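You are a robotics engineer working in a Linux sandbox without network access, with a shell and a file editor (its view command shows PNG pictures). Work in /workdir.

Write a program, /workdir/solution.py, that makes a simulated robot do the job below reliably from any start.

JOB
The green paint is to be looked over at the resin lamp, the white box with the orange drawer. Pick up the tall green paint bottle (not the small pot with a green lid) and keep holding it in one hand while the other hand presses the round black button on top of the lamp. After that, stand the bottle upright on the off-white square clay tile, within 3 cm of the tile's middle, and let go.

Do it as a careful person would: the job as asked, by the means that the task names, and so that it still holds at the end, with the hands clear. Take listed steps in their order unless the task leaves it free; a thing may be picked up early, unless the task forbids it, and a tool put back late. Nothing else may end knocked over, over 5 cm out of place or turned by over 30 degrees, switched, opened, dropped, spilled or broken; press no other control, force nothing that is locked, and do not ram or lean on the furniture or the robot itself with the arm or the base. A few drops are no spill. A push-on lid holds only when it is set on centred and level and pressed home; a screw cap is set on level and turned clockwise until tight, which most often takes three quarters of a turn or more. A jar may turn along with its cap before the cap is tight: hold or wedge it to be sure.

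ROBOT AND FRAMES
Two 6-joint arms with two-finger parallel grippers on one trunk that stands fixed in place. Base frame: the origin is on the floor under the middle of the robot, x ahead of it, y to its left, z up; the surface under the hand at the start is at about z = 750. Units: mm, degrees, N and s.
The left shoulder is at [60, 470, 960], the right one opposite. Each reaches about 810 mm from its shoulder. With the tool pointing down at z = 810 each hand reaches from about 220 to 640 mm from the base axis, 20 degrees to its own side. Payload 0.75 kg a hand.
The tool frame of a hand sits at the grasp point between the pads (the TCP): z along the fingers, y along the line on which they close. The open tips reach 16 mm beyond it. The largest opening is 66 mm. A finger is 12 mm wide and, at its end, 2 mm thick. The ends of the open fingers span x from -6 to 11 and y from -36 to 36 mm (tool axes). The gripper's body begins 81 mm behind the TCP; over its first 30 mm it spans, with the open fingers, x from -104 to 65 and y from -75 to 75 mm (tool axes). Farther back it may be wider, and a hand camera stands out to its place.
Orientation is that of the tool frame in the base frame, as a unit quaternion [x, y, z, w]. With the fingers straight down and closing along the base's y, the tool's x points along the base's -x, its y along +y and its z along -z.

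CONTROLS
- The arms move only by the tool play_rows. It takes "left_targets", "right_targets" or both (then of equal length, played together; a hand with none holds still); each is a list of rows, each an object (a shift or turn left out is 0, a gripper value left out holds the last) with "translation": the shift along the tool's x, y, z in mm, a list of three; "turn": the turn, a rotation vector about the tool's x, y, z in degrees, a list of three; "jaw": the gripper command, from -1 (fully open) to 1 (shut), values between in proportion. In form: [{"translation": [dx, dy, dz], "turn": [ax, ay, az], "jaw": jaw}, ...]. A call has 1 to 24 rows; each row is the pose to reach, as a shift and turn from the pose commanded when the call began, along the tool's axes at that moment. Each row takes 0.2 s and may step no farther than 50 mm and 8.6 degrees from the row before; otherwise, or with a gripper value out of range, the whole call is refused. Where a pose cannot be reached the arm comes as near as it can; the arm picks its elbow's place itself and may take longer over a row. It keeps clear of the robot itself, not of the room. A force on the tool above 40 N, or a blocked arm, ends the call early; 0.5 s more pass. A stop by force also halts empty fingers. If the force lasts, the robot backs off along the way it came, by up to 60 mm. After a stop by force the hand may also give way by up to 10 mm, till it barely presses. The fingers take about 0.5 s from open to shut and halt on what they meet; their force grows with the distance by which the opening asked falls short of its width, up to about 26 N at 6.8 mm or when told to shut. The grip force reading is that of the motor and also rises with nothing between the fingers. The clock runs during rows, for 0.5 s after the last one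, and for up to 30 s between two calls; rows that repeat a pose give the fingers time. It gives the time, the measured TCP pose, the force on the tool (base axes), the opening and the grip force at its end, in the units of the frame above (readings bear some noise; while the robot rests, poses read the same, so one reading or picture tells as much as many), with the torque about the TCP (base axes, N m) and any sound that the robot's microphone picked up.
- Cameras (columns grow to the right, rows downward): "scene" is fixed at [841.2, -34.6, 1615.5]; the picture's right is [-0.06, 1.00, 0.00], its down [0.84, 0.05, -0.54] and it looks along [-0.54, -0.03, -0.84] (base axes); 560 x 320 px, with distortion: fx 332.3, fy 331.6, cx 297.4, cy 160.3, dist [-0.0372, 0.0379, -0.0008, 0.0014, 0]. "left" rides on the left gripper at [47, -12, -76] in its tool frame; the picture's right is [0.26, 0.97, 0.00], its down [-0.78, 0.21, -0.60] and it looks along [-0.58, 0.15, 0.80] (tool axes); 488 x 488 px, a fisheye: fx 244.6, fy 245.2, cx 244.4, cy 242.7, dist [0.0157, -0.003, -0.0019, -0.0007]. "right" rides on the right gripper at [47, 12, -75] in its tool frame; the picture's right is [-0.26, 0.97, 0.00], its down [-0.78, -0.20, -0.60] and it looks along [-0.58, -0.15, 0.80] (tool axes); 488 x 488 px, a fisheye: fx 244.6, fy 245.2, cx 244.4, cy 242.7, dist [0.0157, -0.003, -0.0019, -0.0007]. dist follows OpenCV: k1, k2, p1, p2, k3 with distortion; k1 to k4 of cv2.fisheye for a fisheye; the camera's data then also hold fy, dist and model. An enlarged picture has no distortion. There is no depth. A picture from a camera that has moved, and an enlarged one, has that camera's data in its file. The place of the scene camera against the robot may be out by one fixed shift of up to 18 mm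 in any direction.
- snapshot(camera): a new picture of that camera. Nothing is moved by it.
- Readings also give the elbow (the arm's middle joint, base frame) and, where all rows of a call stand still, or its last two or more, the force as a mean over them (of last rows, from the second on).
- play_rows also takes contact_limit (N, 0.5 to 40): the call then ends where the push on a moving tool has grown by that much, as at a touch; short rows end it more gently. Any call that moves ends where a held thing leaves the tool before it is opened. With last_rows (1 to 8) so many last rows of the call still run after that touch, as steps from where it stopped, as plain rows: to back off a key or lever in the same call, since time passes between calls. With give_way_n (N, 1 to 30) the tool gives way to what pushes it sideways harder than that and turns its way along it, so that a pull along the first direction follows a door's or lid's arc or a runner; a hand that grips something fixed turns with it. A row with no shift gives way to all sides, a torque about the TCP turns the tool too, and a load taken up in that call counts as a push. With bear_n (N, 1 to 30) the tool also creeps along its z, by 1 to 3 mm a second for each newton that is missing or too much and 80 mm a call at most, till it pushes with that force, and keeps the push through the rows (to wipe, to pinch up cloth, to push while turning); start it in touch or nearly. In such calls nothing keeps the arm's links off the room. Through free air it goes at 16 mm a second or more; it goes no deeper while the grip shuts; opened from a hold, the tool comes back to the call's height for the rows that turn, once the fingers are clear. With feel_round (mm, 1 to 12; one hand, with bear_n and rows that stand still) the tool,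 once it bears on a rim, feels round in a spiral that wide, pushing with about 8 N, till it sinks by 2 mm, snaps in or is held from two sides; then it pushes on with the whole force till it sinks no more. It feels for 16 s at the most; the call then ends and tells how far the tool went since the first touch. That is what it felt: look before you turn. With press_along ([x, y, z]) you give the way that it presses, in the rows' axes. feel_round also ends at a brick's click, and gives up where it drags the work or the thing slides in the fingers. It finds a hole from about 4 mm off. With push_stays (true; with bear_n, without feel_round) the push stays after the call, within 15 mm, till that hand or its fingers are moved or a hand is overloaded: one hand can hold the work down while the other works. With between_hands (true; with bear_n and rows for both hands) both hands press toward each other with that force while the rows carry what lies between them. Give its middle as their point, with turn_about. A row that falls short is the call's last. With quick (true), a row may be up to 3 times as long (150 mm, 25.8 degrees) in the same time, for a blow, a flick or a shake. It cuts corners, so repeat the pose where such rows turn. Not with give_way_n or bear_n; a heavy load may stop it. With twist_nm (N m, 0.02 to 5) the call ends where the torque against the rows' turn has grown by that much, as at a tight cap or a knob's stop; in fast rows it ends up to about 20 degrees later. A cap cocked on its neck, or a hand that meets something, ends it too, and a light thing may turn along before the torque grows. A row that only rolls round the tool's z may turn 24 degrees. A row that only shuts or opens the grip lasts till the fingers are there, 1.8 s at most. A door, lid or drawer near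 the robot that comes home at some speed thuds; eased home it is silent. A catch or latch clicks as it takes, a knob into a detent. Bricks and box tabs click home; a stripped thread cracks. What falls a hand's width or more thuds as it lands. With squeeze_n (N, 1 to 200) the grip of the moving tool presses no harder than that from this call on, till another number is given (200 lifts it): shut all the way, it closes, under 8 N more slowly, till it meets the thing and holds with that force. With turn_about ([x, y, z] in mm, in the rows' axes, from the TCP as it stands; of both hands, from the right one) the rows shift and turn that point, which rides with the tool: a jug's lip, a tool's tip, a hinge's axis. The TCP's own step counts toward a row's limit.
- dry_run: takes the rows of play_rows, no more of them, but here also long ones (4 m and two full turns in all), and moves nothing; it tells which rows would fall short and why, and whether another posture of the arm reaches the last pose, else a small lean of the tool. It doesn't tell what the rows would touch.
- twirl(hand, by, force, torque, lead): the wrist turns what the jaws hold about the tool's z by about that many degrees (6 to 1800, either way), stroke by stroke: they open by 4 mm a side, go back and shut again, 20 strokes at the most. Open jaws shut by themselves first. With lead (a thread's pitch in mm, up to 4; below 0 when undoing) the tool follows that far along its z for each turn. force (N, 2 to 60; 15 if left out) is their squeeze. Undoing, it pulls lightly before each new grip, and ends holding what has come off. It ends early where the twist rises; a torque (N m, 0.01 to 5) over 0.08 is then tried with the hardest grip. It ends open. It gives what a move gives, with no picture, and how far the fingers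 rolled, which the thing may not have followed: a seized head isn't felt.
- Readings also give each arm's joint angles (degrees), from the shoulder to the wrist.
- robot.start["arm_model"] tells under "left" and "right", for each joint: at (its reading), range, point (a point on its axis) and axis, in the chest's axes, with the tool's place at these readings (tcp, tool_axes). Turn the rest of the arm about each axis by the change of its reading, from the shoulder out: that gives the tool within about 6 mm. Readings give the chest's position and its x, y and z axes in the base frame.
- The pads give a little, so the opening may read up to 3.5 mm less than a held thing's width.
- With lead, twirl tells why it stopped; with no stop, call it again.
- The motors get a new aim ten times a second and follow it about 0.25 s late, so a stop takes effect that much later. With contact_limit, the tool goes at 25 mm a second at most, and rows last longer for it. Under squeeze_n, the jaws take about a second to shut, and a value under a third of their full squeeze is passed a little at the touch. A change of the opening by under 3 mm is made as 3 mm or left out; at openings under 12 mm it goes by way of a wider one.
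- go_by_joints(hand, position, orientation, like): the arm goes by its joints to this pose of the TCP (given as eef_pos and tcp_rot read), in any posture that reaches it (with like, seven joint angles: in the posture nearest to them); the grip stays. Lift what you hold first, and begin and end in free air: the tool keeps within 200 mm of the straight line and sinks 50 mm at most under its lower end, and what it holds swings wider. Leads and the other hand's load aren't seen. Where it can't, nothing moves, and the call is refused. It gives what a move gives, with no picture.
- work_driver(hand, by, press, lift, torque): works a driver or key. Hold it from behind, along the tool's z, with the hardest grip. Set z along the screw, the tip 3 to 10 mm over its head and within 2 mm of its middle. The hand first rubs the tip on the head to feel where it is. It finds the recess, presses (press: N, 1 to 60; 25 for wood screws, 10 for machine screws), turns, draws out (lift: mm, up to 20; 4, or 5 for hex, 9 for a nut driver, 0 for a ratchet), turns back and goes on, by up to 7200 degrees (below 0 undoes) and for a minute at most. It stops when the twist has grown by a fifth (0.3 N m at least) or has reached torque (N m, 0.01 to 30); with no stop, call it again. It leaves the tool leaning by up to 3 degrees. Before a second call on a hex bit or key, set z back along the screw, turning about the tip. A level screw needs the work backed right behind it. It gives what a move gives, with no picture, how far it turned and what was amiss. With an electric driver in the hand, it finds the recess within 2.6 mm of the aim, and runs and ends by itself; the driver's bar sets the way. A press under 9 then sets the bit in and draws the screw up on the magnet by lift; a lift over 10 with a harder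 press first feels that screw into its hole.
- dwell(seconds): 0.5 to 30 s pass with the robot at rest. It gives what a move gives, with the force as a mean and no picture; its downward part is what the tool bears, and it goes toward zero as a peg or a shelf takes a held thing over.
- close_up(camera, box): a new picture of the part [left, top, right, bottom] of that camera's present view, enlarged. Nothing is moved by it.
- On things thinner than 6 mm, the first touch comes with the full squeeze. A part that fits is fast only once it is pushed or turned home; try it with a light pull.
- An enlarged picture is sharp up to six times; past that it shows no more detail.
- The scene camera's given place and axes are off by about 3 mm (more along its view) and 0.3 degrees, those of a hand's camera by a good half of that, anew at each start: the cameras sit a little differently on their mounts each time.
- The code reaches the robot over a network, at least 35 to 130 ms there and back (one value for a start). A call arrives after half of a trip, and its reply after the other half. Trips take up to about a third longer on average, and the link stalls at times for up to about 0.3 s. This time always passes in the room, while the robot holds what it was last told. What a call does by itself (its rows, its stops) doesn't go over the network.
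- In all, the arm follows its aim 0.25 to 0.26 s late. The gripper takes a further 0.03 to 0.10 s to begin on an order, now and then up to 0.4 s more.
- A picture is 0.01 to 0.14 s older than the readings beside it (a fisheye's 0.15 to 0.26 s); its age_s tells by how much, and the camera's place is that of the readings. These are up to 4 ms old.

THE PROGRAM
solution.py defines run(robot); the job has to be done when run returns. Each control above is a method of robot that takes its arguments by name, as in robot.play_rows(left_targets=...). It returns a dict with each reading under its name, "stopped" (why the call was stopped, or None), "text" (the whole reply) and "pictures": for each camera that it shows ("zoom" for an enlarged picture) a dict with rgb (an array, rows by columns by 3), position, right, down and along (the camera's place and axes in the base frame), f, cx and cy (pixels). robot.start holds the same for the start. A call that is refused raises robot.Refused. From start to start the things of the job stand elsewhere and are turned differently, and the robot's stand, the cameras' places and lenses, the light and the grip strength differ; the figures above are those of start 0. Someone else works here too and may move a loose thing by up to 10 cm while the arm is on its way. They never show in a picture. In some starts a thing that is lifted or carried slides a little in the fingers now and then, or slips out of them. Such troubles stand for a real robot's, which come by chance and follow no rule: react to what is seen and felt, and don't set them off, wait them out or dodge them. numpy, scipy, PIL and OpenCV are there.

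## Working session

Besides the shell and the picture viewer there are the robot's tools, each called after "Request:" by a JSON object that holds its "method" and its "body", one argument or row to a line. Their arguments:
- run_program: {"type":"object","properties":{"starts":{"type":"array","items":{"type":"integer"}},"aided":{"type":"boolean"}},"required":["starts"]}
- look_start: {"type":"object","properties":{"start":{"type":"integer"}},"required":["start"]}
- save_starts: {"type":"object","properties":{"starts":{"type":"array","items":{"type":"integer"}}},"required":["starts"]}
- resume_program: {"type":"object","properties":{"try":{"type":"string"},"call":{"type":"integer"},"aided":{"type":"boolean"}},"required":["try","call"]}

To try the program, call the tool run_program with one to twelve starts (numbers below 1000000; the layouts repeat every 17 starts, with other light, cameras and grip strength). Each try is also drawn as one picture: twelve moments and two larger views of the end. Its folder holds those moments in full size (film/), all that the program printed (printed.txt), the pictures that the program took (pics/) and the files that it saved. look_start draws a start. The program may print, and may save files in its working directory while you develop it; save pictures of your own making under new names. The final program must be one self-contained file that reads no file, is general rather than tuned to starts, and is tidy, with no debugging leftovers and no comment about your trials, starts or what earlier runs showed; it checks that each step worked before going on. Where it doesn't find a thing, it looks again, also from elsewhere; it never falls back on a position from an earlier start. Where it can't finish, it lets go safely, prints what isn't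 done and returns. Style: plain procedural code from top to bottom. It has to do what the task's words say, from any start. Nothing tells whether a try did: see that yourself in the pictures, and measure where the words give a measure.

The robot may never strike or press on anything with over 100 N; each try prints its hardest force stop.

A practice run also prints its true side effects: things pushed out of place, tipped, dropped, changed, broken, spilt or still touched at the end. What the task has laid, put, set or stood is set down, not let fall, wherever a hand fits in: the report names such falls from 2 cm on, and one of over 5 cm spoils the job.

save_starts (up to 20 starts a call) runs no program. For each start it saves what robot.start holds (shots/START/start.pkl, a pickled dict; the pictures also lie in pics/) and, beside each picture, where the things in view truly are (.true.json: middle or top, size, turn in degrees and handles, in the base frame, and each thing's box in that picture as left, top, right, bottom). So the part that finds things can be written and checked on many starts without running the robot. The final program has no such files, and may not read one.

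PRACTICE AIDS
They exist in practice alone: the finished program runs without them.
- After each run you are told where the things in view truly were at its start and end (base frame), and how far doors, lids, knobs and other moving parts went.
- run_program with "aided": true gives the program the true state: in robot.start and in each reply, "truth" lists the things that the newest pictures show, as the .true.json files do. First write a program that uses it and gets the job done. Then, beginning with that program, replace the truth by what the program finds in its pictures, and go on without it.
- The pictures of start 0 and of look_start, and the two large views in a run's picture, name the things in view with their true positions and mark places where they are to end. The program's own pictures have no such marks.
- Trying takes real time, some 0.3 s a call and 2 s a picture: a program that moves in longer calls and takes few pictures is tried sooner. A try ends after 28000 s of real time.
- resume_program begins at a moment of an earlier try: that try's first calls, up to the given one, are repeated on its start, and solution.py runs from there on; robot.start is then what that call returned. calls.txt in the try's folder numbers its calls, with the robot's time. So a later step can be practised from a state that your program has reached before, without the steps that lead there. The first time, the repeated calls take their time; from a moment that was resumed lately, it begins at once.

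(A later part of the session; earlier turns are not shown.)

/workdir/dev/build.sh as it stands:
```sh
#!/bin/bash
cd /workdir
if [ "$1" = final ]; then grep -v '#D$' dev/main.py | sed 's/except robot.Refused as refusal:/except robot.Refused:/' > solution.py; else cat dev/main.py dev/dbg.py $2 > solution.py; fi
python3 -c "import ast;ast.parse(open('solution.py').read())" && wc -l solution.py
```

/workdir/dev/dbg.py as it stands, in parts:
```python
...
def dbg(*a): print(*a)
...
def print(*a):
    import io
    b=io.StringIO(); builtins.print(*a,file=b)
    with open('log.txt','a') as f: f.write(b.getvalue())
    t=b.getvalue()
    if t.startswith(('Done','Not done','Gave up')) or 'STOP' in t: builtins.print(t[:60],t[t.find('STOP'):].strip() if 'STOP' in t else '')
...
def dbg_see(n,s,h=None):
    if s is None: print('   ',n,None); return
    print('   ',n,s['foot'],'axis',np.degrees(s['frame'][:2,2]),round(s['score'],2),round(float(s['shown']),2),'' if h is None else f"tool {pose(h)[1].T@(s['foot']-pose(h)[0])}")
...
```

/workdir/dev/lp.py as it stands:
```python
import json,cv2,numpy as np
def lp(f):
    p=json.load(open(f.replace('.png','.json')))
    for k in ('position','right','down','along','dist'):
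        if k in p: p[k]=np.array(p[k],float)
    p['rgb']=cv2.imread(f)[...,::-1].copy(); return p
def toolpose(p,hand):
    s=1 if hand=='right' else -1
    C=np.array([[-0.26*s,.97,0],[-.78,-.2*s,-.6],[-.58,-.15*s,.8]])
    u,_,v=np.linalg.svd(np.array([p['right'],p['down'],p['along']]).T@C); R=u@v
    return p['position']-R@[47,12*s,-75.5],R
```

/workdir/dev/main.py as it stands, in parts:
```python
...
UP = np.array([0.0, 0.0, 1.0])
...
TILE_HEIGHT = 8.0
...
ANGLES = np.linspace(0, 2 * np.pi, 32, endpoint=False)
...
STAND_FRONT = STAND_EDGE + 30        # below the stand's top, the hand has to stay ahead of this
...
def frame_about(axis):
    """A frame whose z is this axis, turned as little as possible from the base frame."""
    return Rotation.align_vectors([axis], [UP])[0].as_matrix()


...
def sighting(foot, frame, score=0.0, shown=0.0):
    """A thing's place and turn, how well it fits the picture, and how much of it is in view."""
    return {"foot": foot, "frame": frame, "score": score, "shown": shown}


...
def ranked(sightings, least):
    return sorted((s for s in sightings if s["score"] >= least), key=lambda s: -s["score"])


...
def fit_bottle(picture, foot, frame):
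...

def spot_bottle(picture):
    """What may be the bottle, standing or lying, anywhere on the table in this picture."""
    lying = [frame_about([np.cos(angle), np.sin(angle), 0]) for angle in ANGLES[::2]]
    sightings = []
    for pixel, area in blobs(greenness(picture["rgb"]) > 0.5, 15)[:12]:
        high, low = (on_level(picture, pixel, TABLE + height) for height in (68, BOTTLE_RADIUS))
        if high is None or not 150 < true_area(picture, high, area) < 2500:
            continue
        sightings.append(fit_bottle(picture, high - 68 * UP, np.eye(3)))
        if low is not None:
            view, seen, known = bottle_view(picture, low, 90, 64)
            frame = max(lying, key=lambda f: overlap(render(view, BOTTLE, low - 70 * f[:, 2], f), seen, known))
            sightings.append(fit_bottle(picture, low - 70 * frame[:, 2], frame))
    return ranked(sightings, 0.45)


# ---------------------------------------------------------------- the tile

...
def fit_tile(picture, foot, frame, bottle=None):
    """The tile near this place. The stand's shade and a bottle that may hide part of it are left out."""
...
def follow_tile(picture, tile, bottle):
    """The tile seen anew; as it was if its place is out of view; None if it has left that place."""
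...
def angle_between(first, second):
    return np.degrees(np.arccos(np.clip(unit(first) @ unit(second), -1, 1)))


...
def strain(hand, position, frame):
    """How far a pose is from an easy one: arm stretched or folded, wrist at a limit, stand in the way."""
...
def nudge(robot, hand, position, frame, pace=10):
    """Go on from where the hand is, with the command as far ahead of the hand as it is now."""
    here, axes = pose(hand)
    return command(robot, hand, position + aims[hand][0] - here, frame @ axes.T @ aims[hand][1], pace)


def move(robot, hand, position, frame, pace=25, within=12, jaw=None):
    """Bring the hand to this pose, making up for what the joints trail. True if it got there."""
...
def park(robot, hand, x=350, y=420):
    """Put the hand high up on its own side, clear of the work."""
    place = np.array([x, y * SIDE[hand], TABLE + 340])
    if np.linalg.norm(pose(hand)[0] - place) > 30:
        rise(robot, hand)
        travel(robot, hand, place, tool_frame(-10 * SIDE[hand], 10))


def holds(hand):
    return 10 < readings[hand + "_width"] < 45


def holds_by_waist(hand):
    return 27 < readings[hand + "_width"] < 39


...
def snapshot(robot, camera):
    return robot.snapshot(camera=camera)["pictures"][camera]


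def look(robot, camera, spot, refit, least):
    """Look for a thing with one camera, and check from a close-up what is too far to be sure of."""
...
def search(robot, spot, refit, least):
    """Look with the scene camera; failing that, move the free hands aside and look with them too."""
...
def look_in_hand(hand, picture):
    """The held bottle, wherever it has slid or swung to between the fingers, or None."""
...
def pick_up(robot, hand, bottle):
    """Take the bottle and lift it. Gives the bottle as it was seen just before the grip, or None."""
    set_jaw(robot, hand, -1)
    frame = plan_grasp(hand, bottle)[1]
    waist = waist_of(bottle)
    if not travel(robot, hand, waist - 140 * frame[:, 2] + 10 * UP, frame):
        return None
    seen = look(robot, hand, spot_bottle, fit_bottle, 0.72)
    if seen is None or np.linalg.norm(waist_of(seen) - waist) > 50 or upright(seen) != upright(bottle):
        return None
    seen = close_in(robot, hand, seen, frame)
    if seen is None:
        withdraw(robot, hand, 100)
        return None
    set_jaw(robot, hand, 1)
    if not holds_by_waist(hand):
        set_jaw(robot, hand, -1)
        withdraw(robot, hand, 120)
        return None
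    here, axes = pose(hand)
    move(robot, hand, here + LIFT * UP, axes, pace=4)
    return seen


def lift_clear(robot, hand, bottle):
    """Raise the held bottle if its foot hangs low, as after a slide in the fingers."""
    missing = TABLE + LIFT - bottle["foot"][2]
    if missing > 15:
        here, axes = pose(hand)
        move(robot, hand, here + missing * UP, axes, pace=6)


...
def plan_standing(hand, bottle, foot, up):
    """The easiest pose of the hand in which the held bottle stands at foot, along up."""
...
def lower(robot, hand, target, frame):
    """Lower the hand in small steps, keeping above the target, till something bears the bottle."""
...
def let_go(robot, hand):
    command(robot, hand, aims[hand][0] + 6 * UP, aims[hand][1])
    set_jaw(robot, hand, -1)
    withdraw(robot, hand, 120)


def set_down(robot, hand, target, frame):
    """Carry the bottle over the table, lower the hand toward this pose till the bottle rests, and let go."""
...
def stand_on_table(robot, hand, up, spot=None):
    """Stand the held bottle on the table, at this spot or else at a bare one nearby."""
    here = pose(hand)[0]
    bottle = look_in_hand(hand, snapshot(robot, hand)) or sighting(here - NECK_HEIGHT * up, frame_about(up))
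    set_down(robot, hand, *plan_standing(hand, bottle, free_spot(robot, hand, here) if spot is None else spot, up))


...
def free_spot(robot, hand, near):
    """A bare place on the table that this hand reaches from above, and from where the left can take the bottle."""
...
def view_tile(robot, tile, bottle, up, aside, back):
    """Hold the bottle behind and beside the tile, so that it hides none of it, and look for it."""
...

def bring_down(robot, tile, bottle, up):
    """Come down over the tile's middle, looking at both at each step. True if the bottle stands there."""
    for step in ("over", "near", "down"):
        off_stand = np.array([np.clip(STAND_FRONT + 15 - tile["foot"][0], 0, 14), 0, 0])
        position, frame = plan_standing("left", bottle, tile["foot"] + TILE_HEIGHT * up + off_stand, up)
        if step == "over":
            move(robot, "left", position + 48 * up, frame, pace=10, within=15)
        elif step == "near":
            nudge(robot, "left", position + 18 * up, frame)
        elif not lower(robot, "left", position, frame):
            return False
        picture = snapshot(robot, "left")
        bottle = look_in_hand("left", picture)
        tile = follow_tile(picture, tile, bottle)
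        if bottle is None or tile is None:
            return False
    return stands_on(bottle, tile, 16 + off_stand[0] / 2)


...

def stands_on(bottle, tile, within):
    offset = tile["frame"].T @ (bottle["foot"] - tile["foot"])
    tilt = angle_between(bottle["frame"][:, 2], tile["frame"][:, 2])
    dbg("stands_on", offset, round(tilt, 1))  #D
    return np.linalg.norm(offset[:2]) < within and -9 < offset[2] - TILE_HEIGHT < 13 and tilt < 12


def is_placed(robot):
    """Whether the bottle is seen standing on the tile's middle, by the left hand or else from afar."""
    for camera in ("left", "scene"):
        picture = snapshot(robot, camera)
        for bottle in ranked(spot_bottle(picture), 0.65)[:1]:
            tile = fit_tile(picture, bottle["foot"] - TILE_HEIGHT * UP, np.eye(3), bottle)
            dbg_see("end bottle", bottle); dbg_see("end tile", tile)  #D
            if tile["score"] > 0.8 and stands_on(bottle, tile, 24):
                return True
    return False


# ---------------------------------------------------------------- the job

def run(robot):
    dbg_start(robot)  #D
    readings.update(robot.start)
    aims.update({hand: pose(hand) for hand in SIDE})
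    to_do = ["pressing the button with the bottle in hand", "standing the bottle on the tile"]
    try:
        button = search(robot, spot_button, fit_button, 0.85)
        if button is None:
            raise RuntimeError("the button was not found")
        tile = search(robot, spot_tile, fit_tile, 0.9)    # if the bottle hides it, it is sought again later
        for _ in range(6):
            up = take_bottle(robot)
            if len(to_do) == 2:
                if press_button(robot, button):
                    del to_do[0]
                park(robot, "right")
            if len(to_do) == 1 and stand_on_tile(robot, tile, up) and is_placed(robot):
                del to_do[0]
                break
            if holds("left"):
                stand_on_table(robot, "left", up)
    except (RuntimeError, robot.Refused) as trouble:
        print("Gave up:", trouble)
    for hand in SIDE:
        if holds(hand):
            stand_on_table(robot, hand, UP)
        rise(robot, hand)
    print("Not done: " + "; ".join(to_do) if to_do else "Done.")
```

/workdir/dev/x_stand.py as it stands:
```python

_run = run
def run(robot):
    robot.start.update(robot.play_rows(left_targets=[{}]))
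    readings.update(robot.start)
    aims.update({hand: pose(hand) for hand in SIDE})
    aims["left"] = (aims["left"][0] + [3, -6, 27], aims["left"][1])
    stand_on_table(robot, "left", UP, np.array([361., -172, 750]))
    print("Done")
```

View /tmp/a.png

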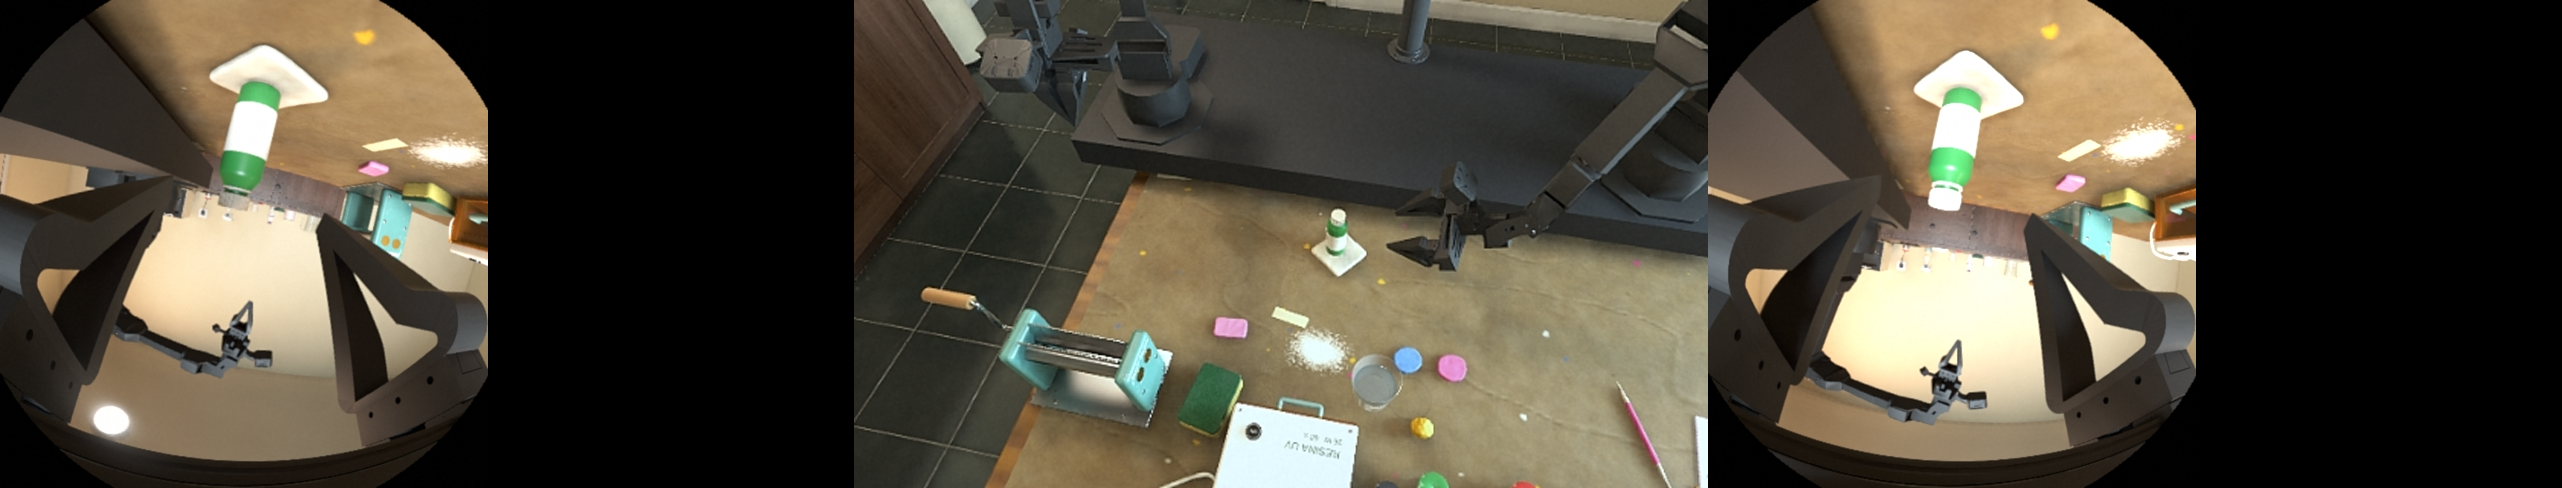

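```bash
cd /workdir && export OMP_NUM_THREADS=1 && python3 - <<'E'
s=open('dev/main.py').read()
def rep(old,new):
    global s
    assert s.count(old)==1,(s.count(old),old)
    s=s.replace(old,new)
rep('''def spot_bottle(picture):
    """What may be the bottle, standing or lying, anywhere on the table in this picture."""
    lying = [frame_about([np.cos(angle), np.sin(angle), 0]) for angle in ANGLES[::2]]
    sightings = []
''','''def spot_bottle(picture, expected=None):
    """What may be the bottle, standing or lying, where it is expected or anywhere on the table."""
    lying = [frame_about([np.cos(angle), np.sin(angle), 0]) for angle in ANGLES[::2]]
    sightings = [] if expected is None else [fit_bottle(picture, expected["foot"], expected["frame"])]
''')
rep('''    return ranked(sightings, 0.45)


# ---------------------------------------------------------------- the tile''','''    return ranked([bottle for bottle in sightings if bottle["shown"] > 0.5], 0.45)


# ---------------------------------------------------------------- the tile''')
rep('''    seen = look(robot, hand, spot_bottle, fit_bottle, 0.72)
''','''    seen = look(robot, hand, lambda picture: spot_bottle(picture, bottle), fit_bottle, 0.72)
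''')
rep('''    """Stand the held bottle on the table, at this spot or else at a bare one nearby."""
''','''    """Stand the held bottle on the table, at this spot if it is in easy reach, or else at a bare one nearby."""
''')
rep('''    set_down(robot, hand, *plan_standing(hand, bottle, free_spot(robot, hand, here) if spot is None else spot, up))
''','''    if spot is None or strain(hand, *plan_standing(hand, bottle, spot, up)) > 35:
        spot = free_spot(robot, hand, here)
    set_down(robot, hand, *plan_standing(hand, bottle, spot, up))
''')
a=s.index('def bring_down(robot'); b=s.index('# ---------------------------------------------------------------- the job')
s=s[:a]+'''def stands_on(bottle, tile, within):
    offset = tile["frame"].T @ (bottle["foot"] - tile["foot"])
    tilt = angle_between(bottle["frame"][:, 2], tile["frame"][:, 2])
    dbg("stands_on", offset, round(tilt, 1))  #D
    return np.linalg.norm(offset[:2]) < within and -9 < offset[2] - TILE_HEIGHT < 13 and tilt < 12


def bring_down(robot, tile, bottle, up):
    """Come down over the tile's middle, looking at both at each step. Gives the bottle if it stands there."""
    for step in ("over", "near", "down"):
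        off_stand = np.array([np.clip(STAND_FRONT + 15 - tile["foot"][0], 0, 14), 0, 0])
        position, frame = plan_standing("left", bottle, tile["foot"] + TILE_HEIGHT * up + off_stand, up)
        if step == "over":
            move(robot, "left", position + 48 * up, frame, pace=10, within=15)
        elif step == "near":
            nudge(robot, "left", position + 18 * up, frame)
        elif not lower(robot, "left", position, frame):
            return None
        picture = snapshot(robot, "left")
        bottle = look_in_hand("left", picture)
        tile = follow_tile(picture, tile, bottle)
        if bottle is None or tile is None:
            return None
    return bottle if stands_on(bottle, tile, 16 + off_stand[0] / 2) else None


def is_placed(robot, expected):
    """Whether the bottle is seen standing on the tile's middle, by the left hand or else from afar."""
    for camera in ("left", "scene"):
        if camera == "scene":
            park(robot, "left")
        picture = snapshot(robot, camera)
        for bottle in ranked(spot_bottle(picture, expected), 0.65)[:3]:
            tile = fit_tile(picture, bottle["foot"] - TILE_HEIGHT * UP, np.eye(3), bottle)
            dbg_see("end bottle", bottle); dbg_see("end tile", tile)  #D
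            if tile["score"] > 0.8 and stands_on(bottle, tile, 24):
                return True
    return False


def stand_on_tile(robot, tile, up):
    """Stand the held bottle on the middle of the tile and let go. False if it has to be taken anew."""
    for aside, back in ((70, 45), (90, 60), (70, 45), (110, 90), (50, 30), (90, 60)):
        tile = look(robot, "scene", spot_tile, fit_tile, 0.9) or tile or search(robot, spot_tile, fit_tile, 0.9)
        if tile is None:
            raise RuntimeError("the tile was not found")
        bottle = look_in_hand("left", snapshot(robot, "left"))
        if bottle is None or not holds_by_waist("left"):
            return False
        lift_clear(robot, "left", bottle)
        seen, bottle = view_tile(robot, tile, bottle, up, aside, back)
        if bottle is None:
            return False
        if seen is None:
            tile = search(robot, spot_tile, fit_tile, 0.9) or tile
            continue
        bottle = bring_down(robot, seen, bottle, up)
        if bottle is not None:
            let_go(robot, "left")
            return is_placed(robot, bottle)
    raise RuntimeError("the bottle could not be brought onto the tile")


'''+s[b:]
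rep("if len(to_do) == 1 and stand_on_tile(robot, tile, up) and is_placed(robot):","if len(to_do) == 1 and stand_on_tile(robot, tile, up):")
open('dev/main.py','w').write(s)
E
dev/build.sh final; cat > /tmp/t.py <<'E'
import sys; sys.path.insert(0,'dev'); sys.path.insert(0,'.')
import solution as S, numpy as np
from lp import lp
np.set_printoptions(precision=1,suppress=True)
exp=S.sighting(np.array([279.5,-78.4,769.3]),S.frame_about([.09,0,1]))
for n in ('082_left','083_scene'):
    p=lp(f'runs/042_start4001/pics/{n}.png')
    for b in S.ranked(S.spot_bottle(p,exp),0.65):
        t=S.fit_tile(p,b['foot']-8*S.UP,np.eye(3),b)
        print(n,b['foot'],round(b['score'],2),t['foot'],round(t['score'],2),S.stands_on(b,t,24), t['frame'].T@(b['foot']-t['foot']))
E
python3 /tmp/t.py; dev/build.sh dbg dev/x_stand.py
```

```text
896 solution.py
082_left [279.5 -80.2 773.2] 0.92 [282.7 -78.1 761.8] 0.97 True [-4.1  1.7 11.1]
083_scene [256.7 -91.2 750. ] 0.81 [259.4 -83.8 742. ] 0.95 True [-7.5 -2.5  8. ]
083_scene [266.9 -89.9 769.2] 0.77 [271.7 -82.8 761.1] 0.93 True [-8.4 -0.8  8.2]
952 solution.py
```

Request:
{"method": "resume_program", "body": {
  "try": "041_start4001",
  "call": 23
}}

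```text
start 4001: the program ran to its end; ended at 43 s after 17 calls; force stops 0; side effects: none; picture: runs/044_start4001/film.png
truly, at the start (base frame, mm): acrylic paint bottle middle [361.0, -162.0, 799.0], turned -8.0 degrees; resin lamp button middle [635.0, -130.0, 843.0], slid to -0.0 (shut 0.0, open 2.0); dry clay tile middle [279.0, -69.0, 754.0], turned -128.0 degrees; lid middle [361.0, -162.0, 846.0], turned -8.0 degrees; clay disc middle [461.0, 70.0, 754.0], turned -90.0 degrees; rinsing cup middle [525.0, 22.0, 788.0], turned -90.0 degrees; clay disc middle [460.0, 140.0, 754.0], turned -90.0 degrees; yellow clay ball middle [566.0, 100.0, 763.0]; green paint pot lid middle [649.0, 119.0, 779.0], turned -90.0 degrees; pink polymer clay slab middle [460.0, -220.0, 754.0], turned -84.0 degrees; clay roller crank middle [566.0, -443.0, 874.0], turned to 0.0 degrees (shut 0.0, open 360.0); resin lamp drawer middle [633.0, -80.0, 774.0], slid to 0.0 (shut 0.0, open 100.0); green paint pot middle [649.0, 119.0, 765.0], turned -90.0 degrees; resin pot lid middle [672.0, 59.0, 779.0], turned -90.0 degrees; back roller middle [594.0, -395.0, 855.0], turned to 0.0 degrees (shut 0.0, open 360.0); resin pot middle [672.0, 59.0, 765.0], turned -90.0 degrees
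truly, at the end (base frame, mm): acrylic paint bottle middle [336.0, 59.0, 799.0], turned -23.0 degrees; resin lamp button middle [635.0, -130.0, 843.0], slid to -0.0 (shut 0.0, open 2.0); dry clay tile middle [279.0, -69.0, 754.0], turned -128.0 degrees; lid middle [336.0, 59.0, 846.0], turned -23.0 degrees; clay disc middle [460.0, 140.0, 754.0], turned -90.0 degrees; clay disc middle [461.0, 70.0, 754.0], turned -90.0 degrees; rinsing cup middle [525.0, 22.0, 788.0], turned -90.0 degrees; yellow clay ball middle [566.0, 100.0, 763.0]; clay roller crank middle [566.0, -443.0, 874.0], turned to 0.0 degrees (shut 0.0, open 360.0); back roller middle [594.0, -395.0, 855.0], turned to 0.0 degrees (shut 0.0, open 360.0); green paint pot lid middle [649.0, 119.0, 779.0], turned -90.0 degrees; red paint pot lid middle [638.0, 242.0, 779.0], turned -90.0 degrees; resin pot lid middle [672.0, 59.0, 779.0], turned -90.0 degrees; resin lamp drawer middle [633.0, -80.0, 774.0], slid to 0.0 (shut 0.0, open 100.0); pink polymer clay slab middle [460.0, -220.0, 754.0], turned -84.0 degrees; ribbed modelling tool middle [512.0, 423.0, 754.0], turned -160.0 degrees
truly, parts that move: resin lamp button slides from 0 (shut) to 2 (open) mm: -0 at the start, -0 to -0 on the way, -0 at the end; clay roller crank turns from 0 (shut) to 360 (open) degrees: 0 at the start, 0 to 0 on the way, 0 at the end; resin lamp drawer slides from 0 (shut) to 100 (open) mm: 0 at the start, 0 to 0 on the way, 0 at the end; back roller turns from 0 (shut) to 360 (open) degrees: 0 at the start, 0 to 0 on the way, 0 at the end
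Done
```

```bash
cd /workdir && cut -c1-150 runs/044_start4001/log.txt; cat runs/*/log.txt | grep -o " w [0-9.-]* J" | awk '{print int($2)}' | sort -n | uniq -c | tr '\n' ';'
```

```text
    held [ 363.1 -169.   794. ] axis [-1.6 21.3] 0.82 1.0 tool [70.   1.9 39.6]
set_down>travel>move l 29.8 [326.9  31.9 845.3] lag [ 2.9 -2.4 19.2] F [  8 -12  -8] w 12.9 J [ 50  26 107  60  25 -87] 
stand_on_table>set_down>lower l 30.7 [327.5  31.5 846.2] lag [ 4.  -3.5 12.3] F [-3  3 -3] w 12.9 J [ 50  26 107  61  25 -88] 
stand_on_table>set_down>lower l 31.7 [328.4  29.2 848.1] lag [ 4.5 -2.4  4.4] F [-8 10  4] w 12.9 J [ 50  26 106  62  25 -89] 
stand_on_table>set_down>lower l 32.6 [329.2  28.8 843.2] lag [ 4.5 -1.8  3.3] F [-8  8  4] w 12.9 J [ 50  26 106  63  25 -91] 
stand_on_table>set_down>lower l 33.6 [330.1  28.2 838.2] lag [ 4.  -0.8  2.3] F [-5  6  3] w 12.9 J [ 50  27 106  65  24 -93] 
stand_on_table>set_down>lower l 34.5 [331.   27.8 836. ] lag [2.9 0.3 1.5] F [-3  3  5] w 12.9 J [ 50  27 106  66  24 -94] 
stand_on_table>set_down>lower l 35.5 [331.6  27.4 834.1] lag [1.6 1.7 0.4] F [ 1 -1  4] w 12.9 J [ 50  28 106  67  24 -96] 
stand_on_table>set_down>lower l 36.4 [331.6  27.8 832.3] lag [ 0.5  2.6 -0.8] F [ 2 -2  4] w 12.9 J [ 50  28 106  68  24 -97] 
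stand_on_table>set_down>lower l 37.4 [331.5  27.6 831.5] lag [-0.5  3.8 -3. ] F [ 4 -3  5] w 12.9 J [ 50  28 107  70  24 -98] 
stand_on_table>set_down>lower l 38.3 [331.5  27.3 831.7] lag [-1.5  5.2 -6.2] F [ 3 -3  8] w 12.9 J [  50   28  107   71   23 -100] 
stand_on_table>set_down>let_go l 39.3 [331.5  28.8 831.3] lag [-1.5  3.7  0.2] F [ 7 -7  0] w 12.9 J [ 49  28 107  70  23 -98] 
set_down>let_go>set_jaw l 40.4 [329.8  31.1 828.8] lag [0.2 1.4 2.7] F [ 2 -3  1] w 65.9 J [ 49  28 107  70  23 -98] 
let_go>withdraw>move l 43.0 [320.8 113.5 918.3] lag [ 2.6 -3.8 16. ] F [  9 -10  -6] w 65.9 J [ 41   7 120  59  33 -93] 
Done
     58 0;     73 12;     15 17;     37 18;     15 19;     18 20;     21 21;    134 28;    326 29;    575 30;    440 31;   1865 32;    249 33;     30 52;     36 53;   1654 65;   1725 66;
```

```bash
cd /workdir && sed -i 's/return 10 < readings\[hand + "_width"\] < 45/return 5 < readings[hand + "_width"] < 45/' dev/main.py && grep -n '_width"\]' dev/main.py && cp dev/main.py dev/main_045.py && dev/build.sh final && grep -n -E "dbg|#D|open\(|truth|refusal" solution.py; awk 'length>120{print FILENAME": "FNR}' solution.py; cp solution.py dev/final_045.py
```

```text
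470:    return 5 < readings[hand + "_width"] < 45
474:    return 27 < readings[hand + "_width"] < 39
896 solution.py
```

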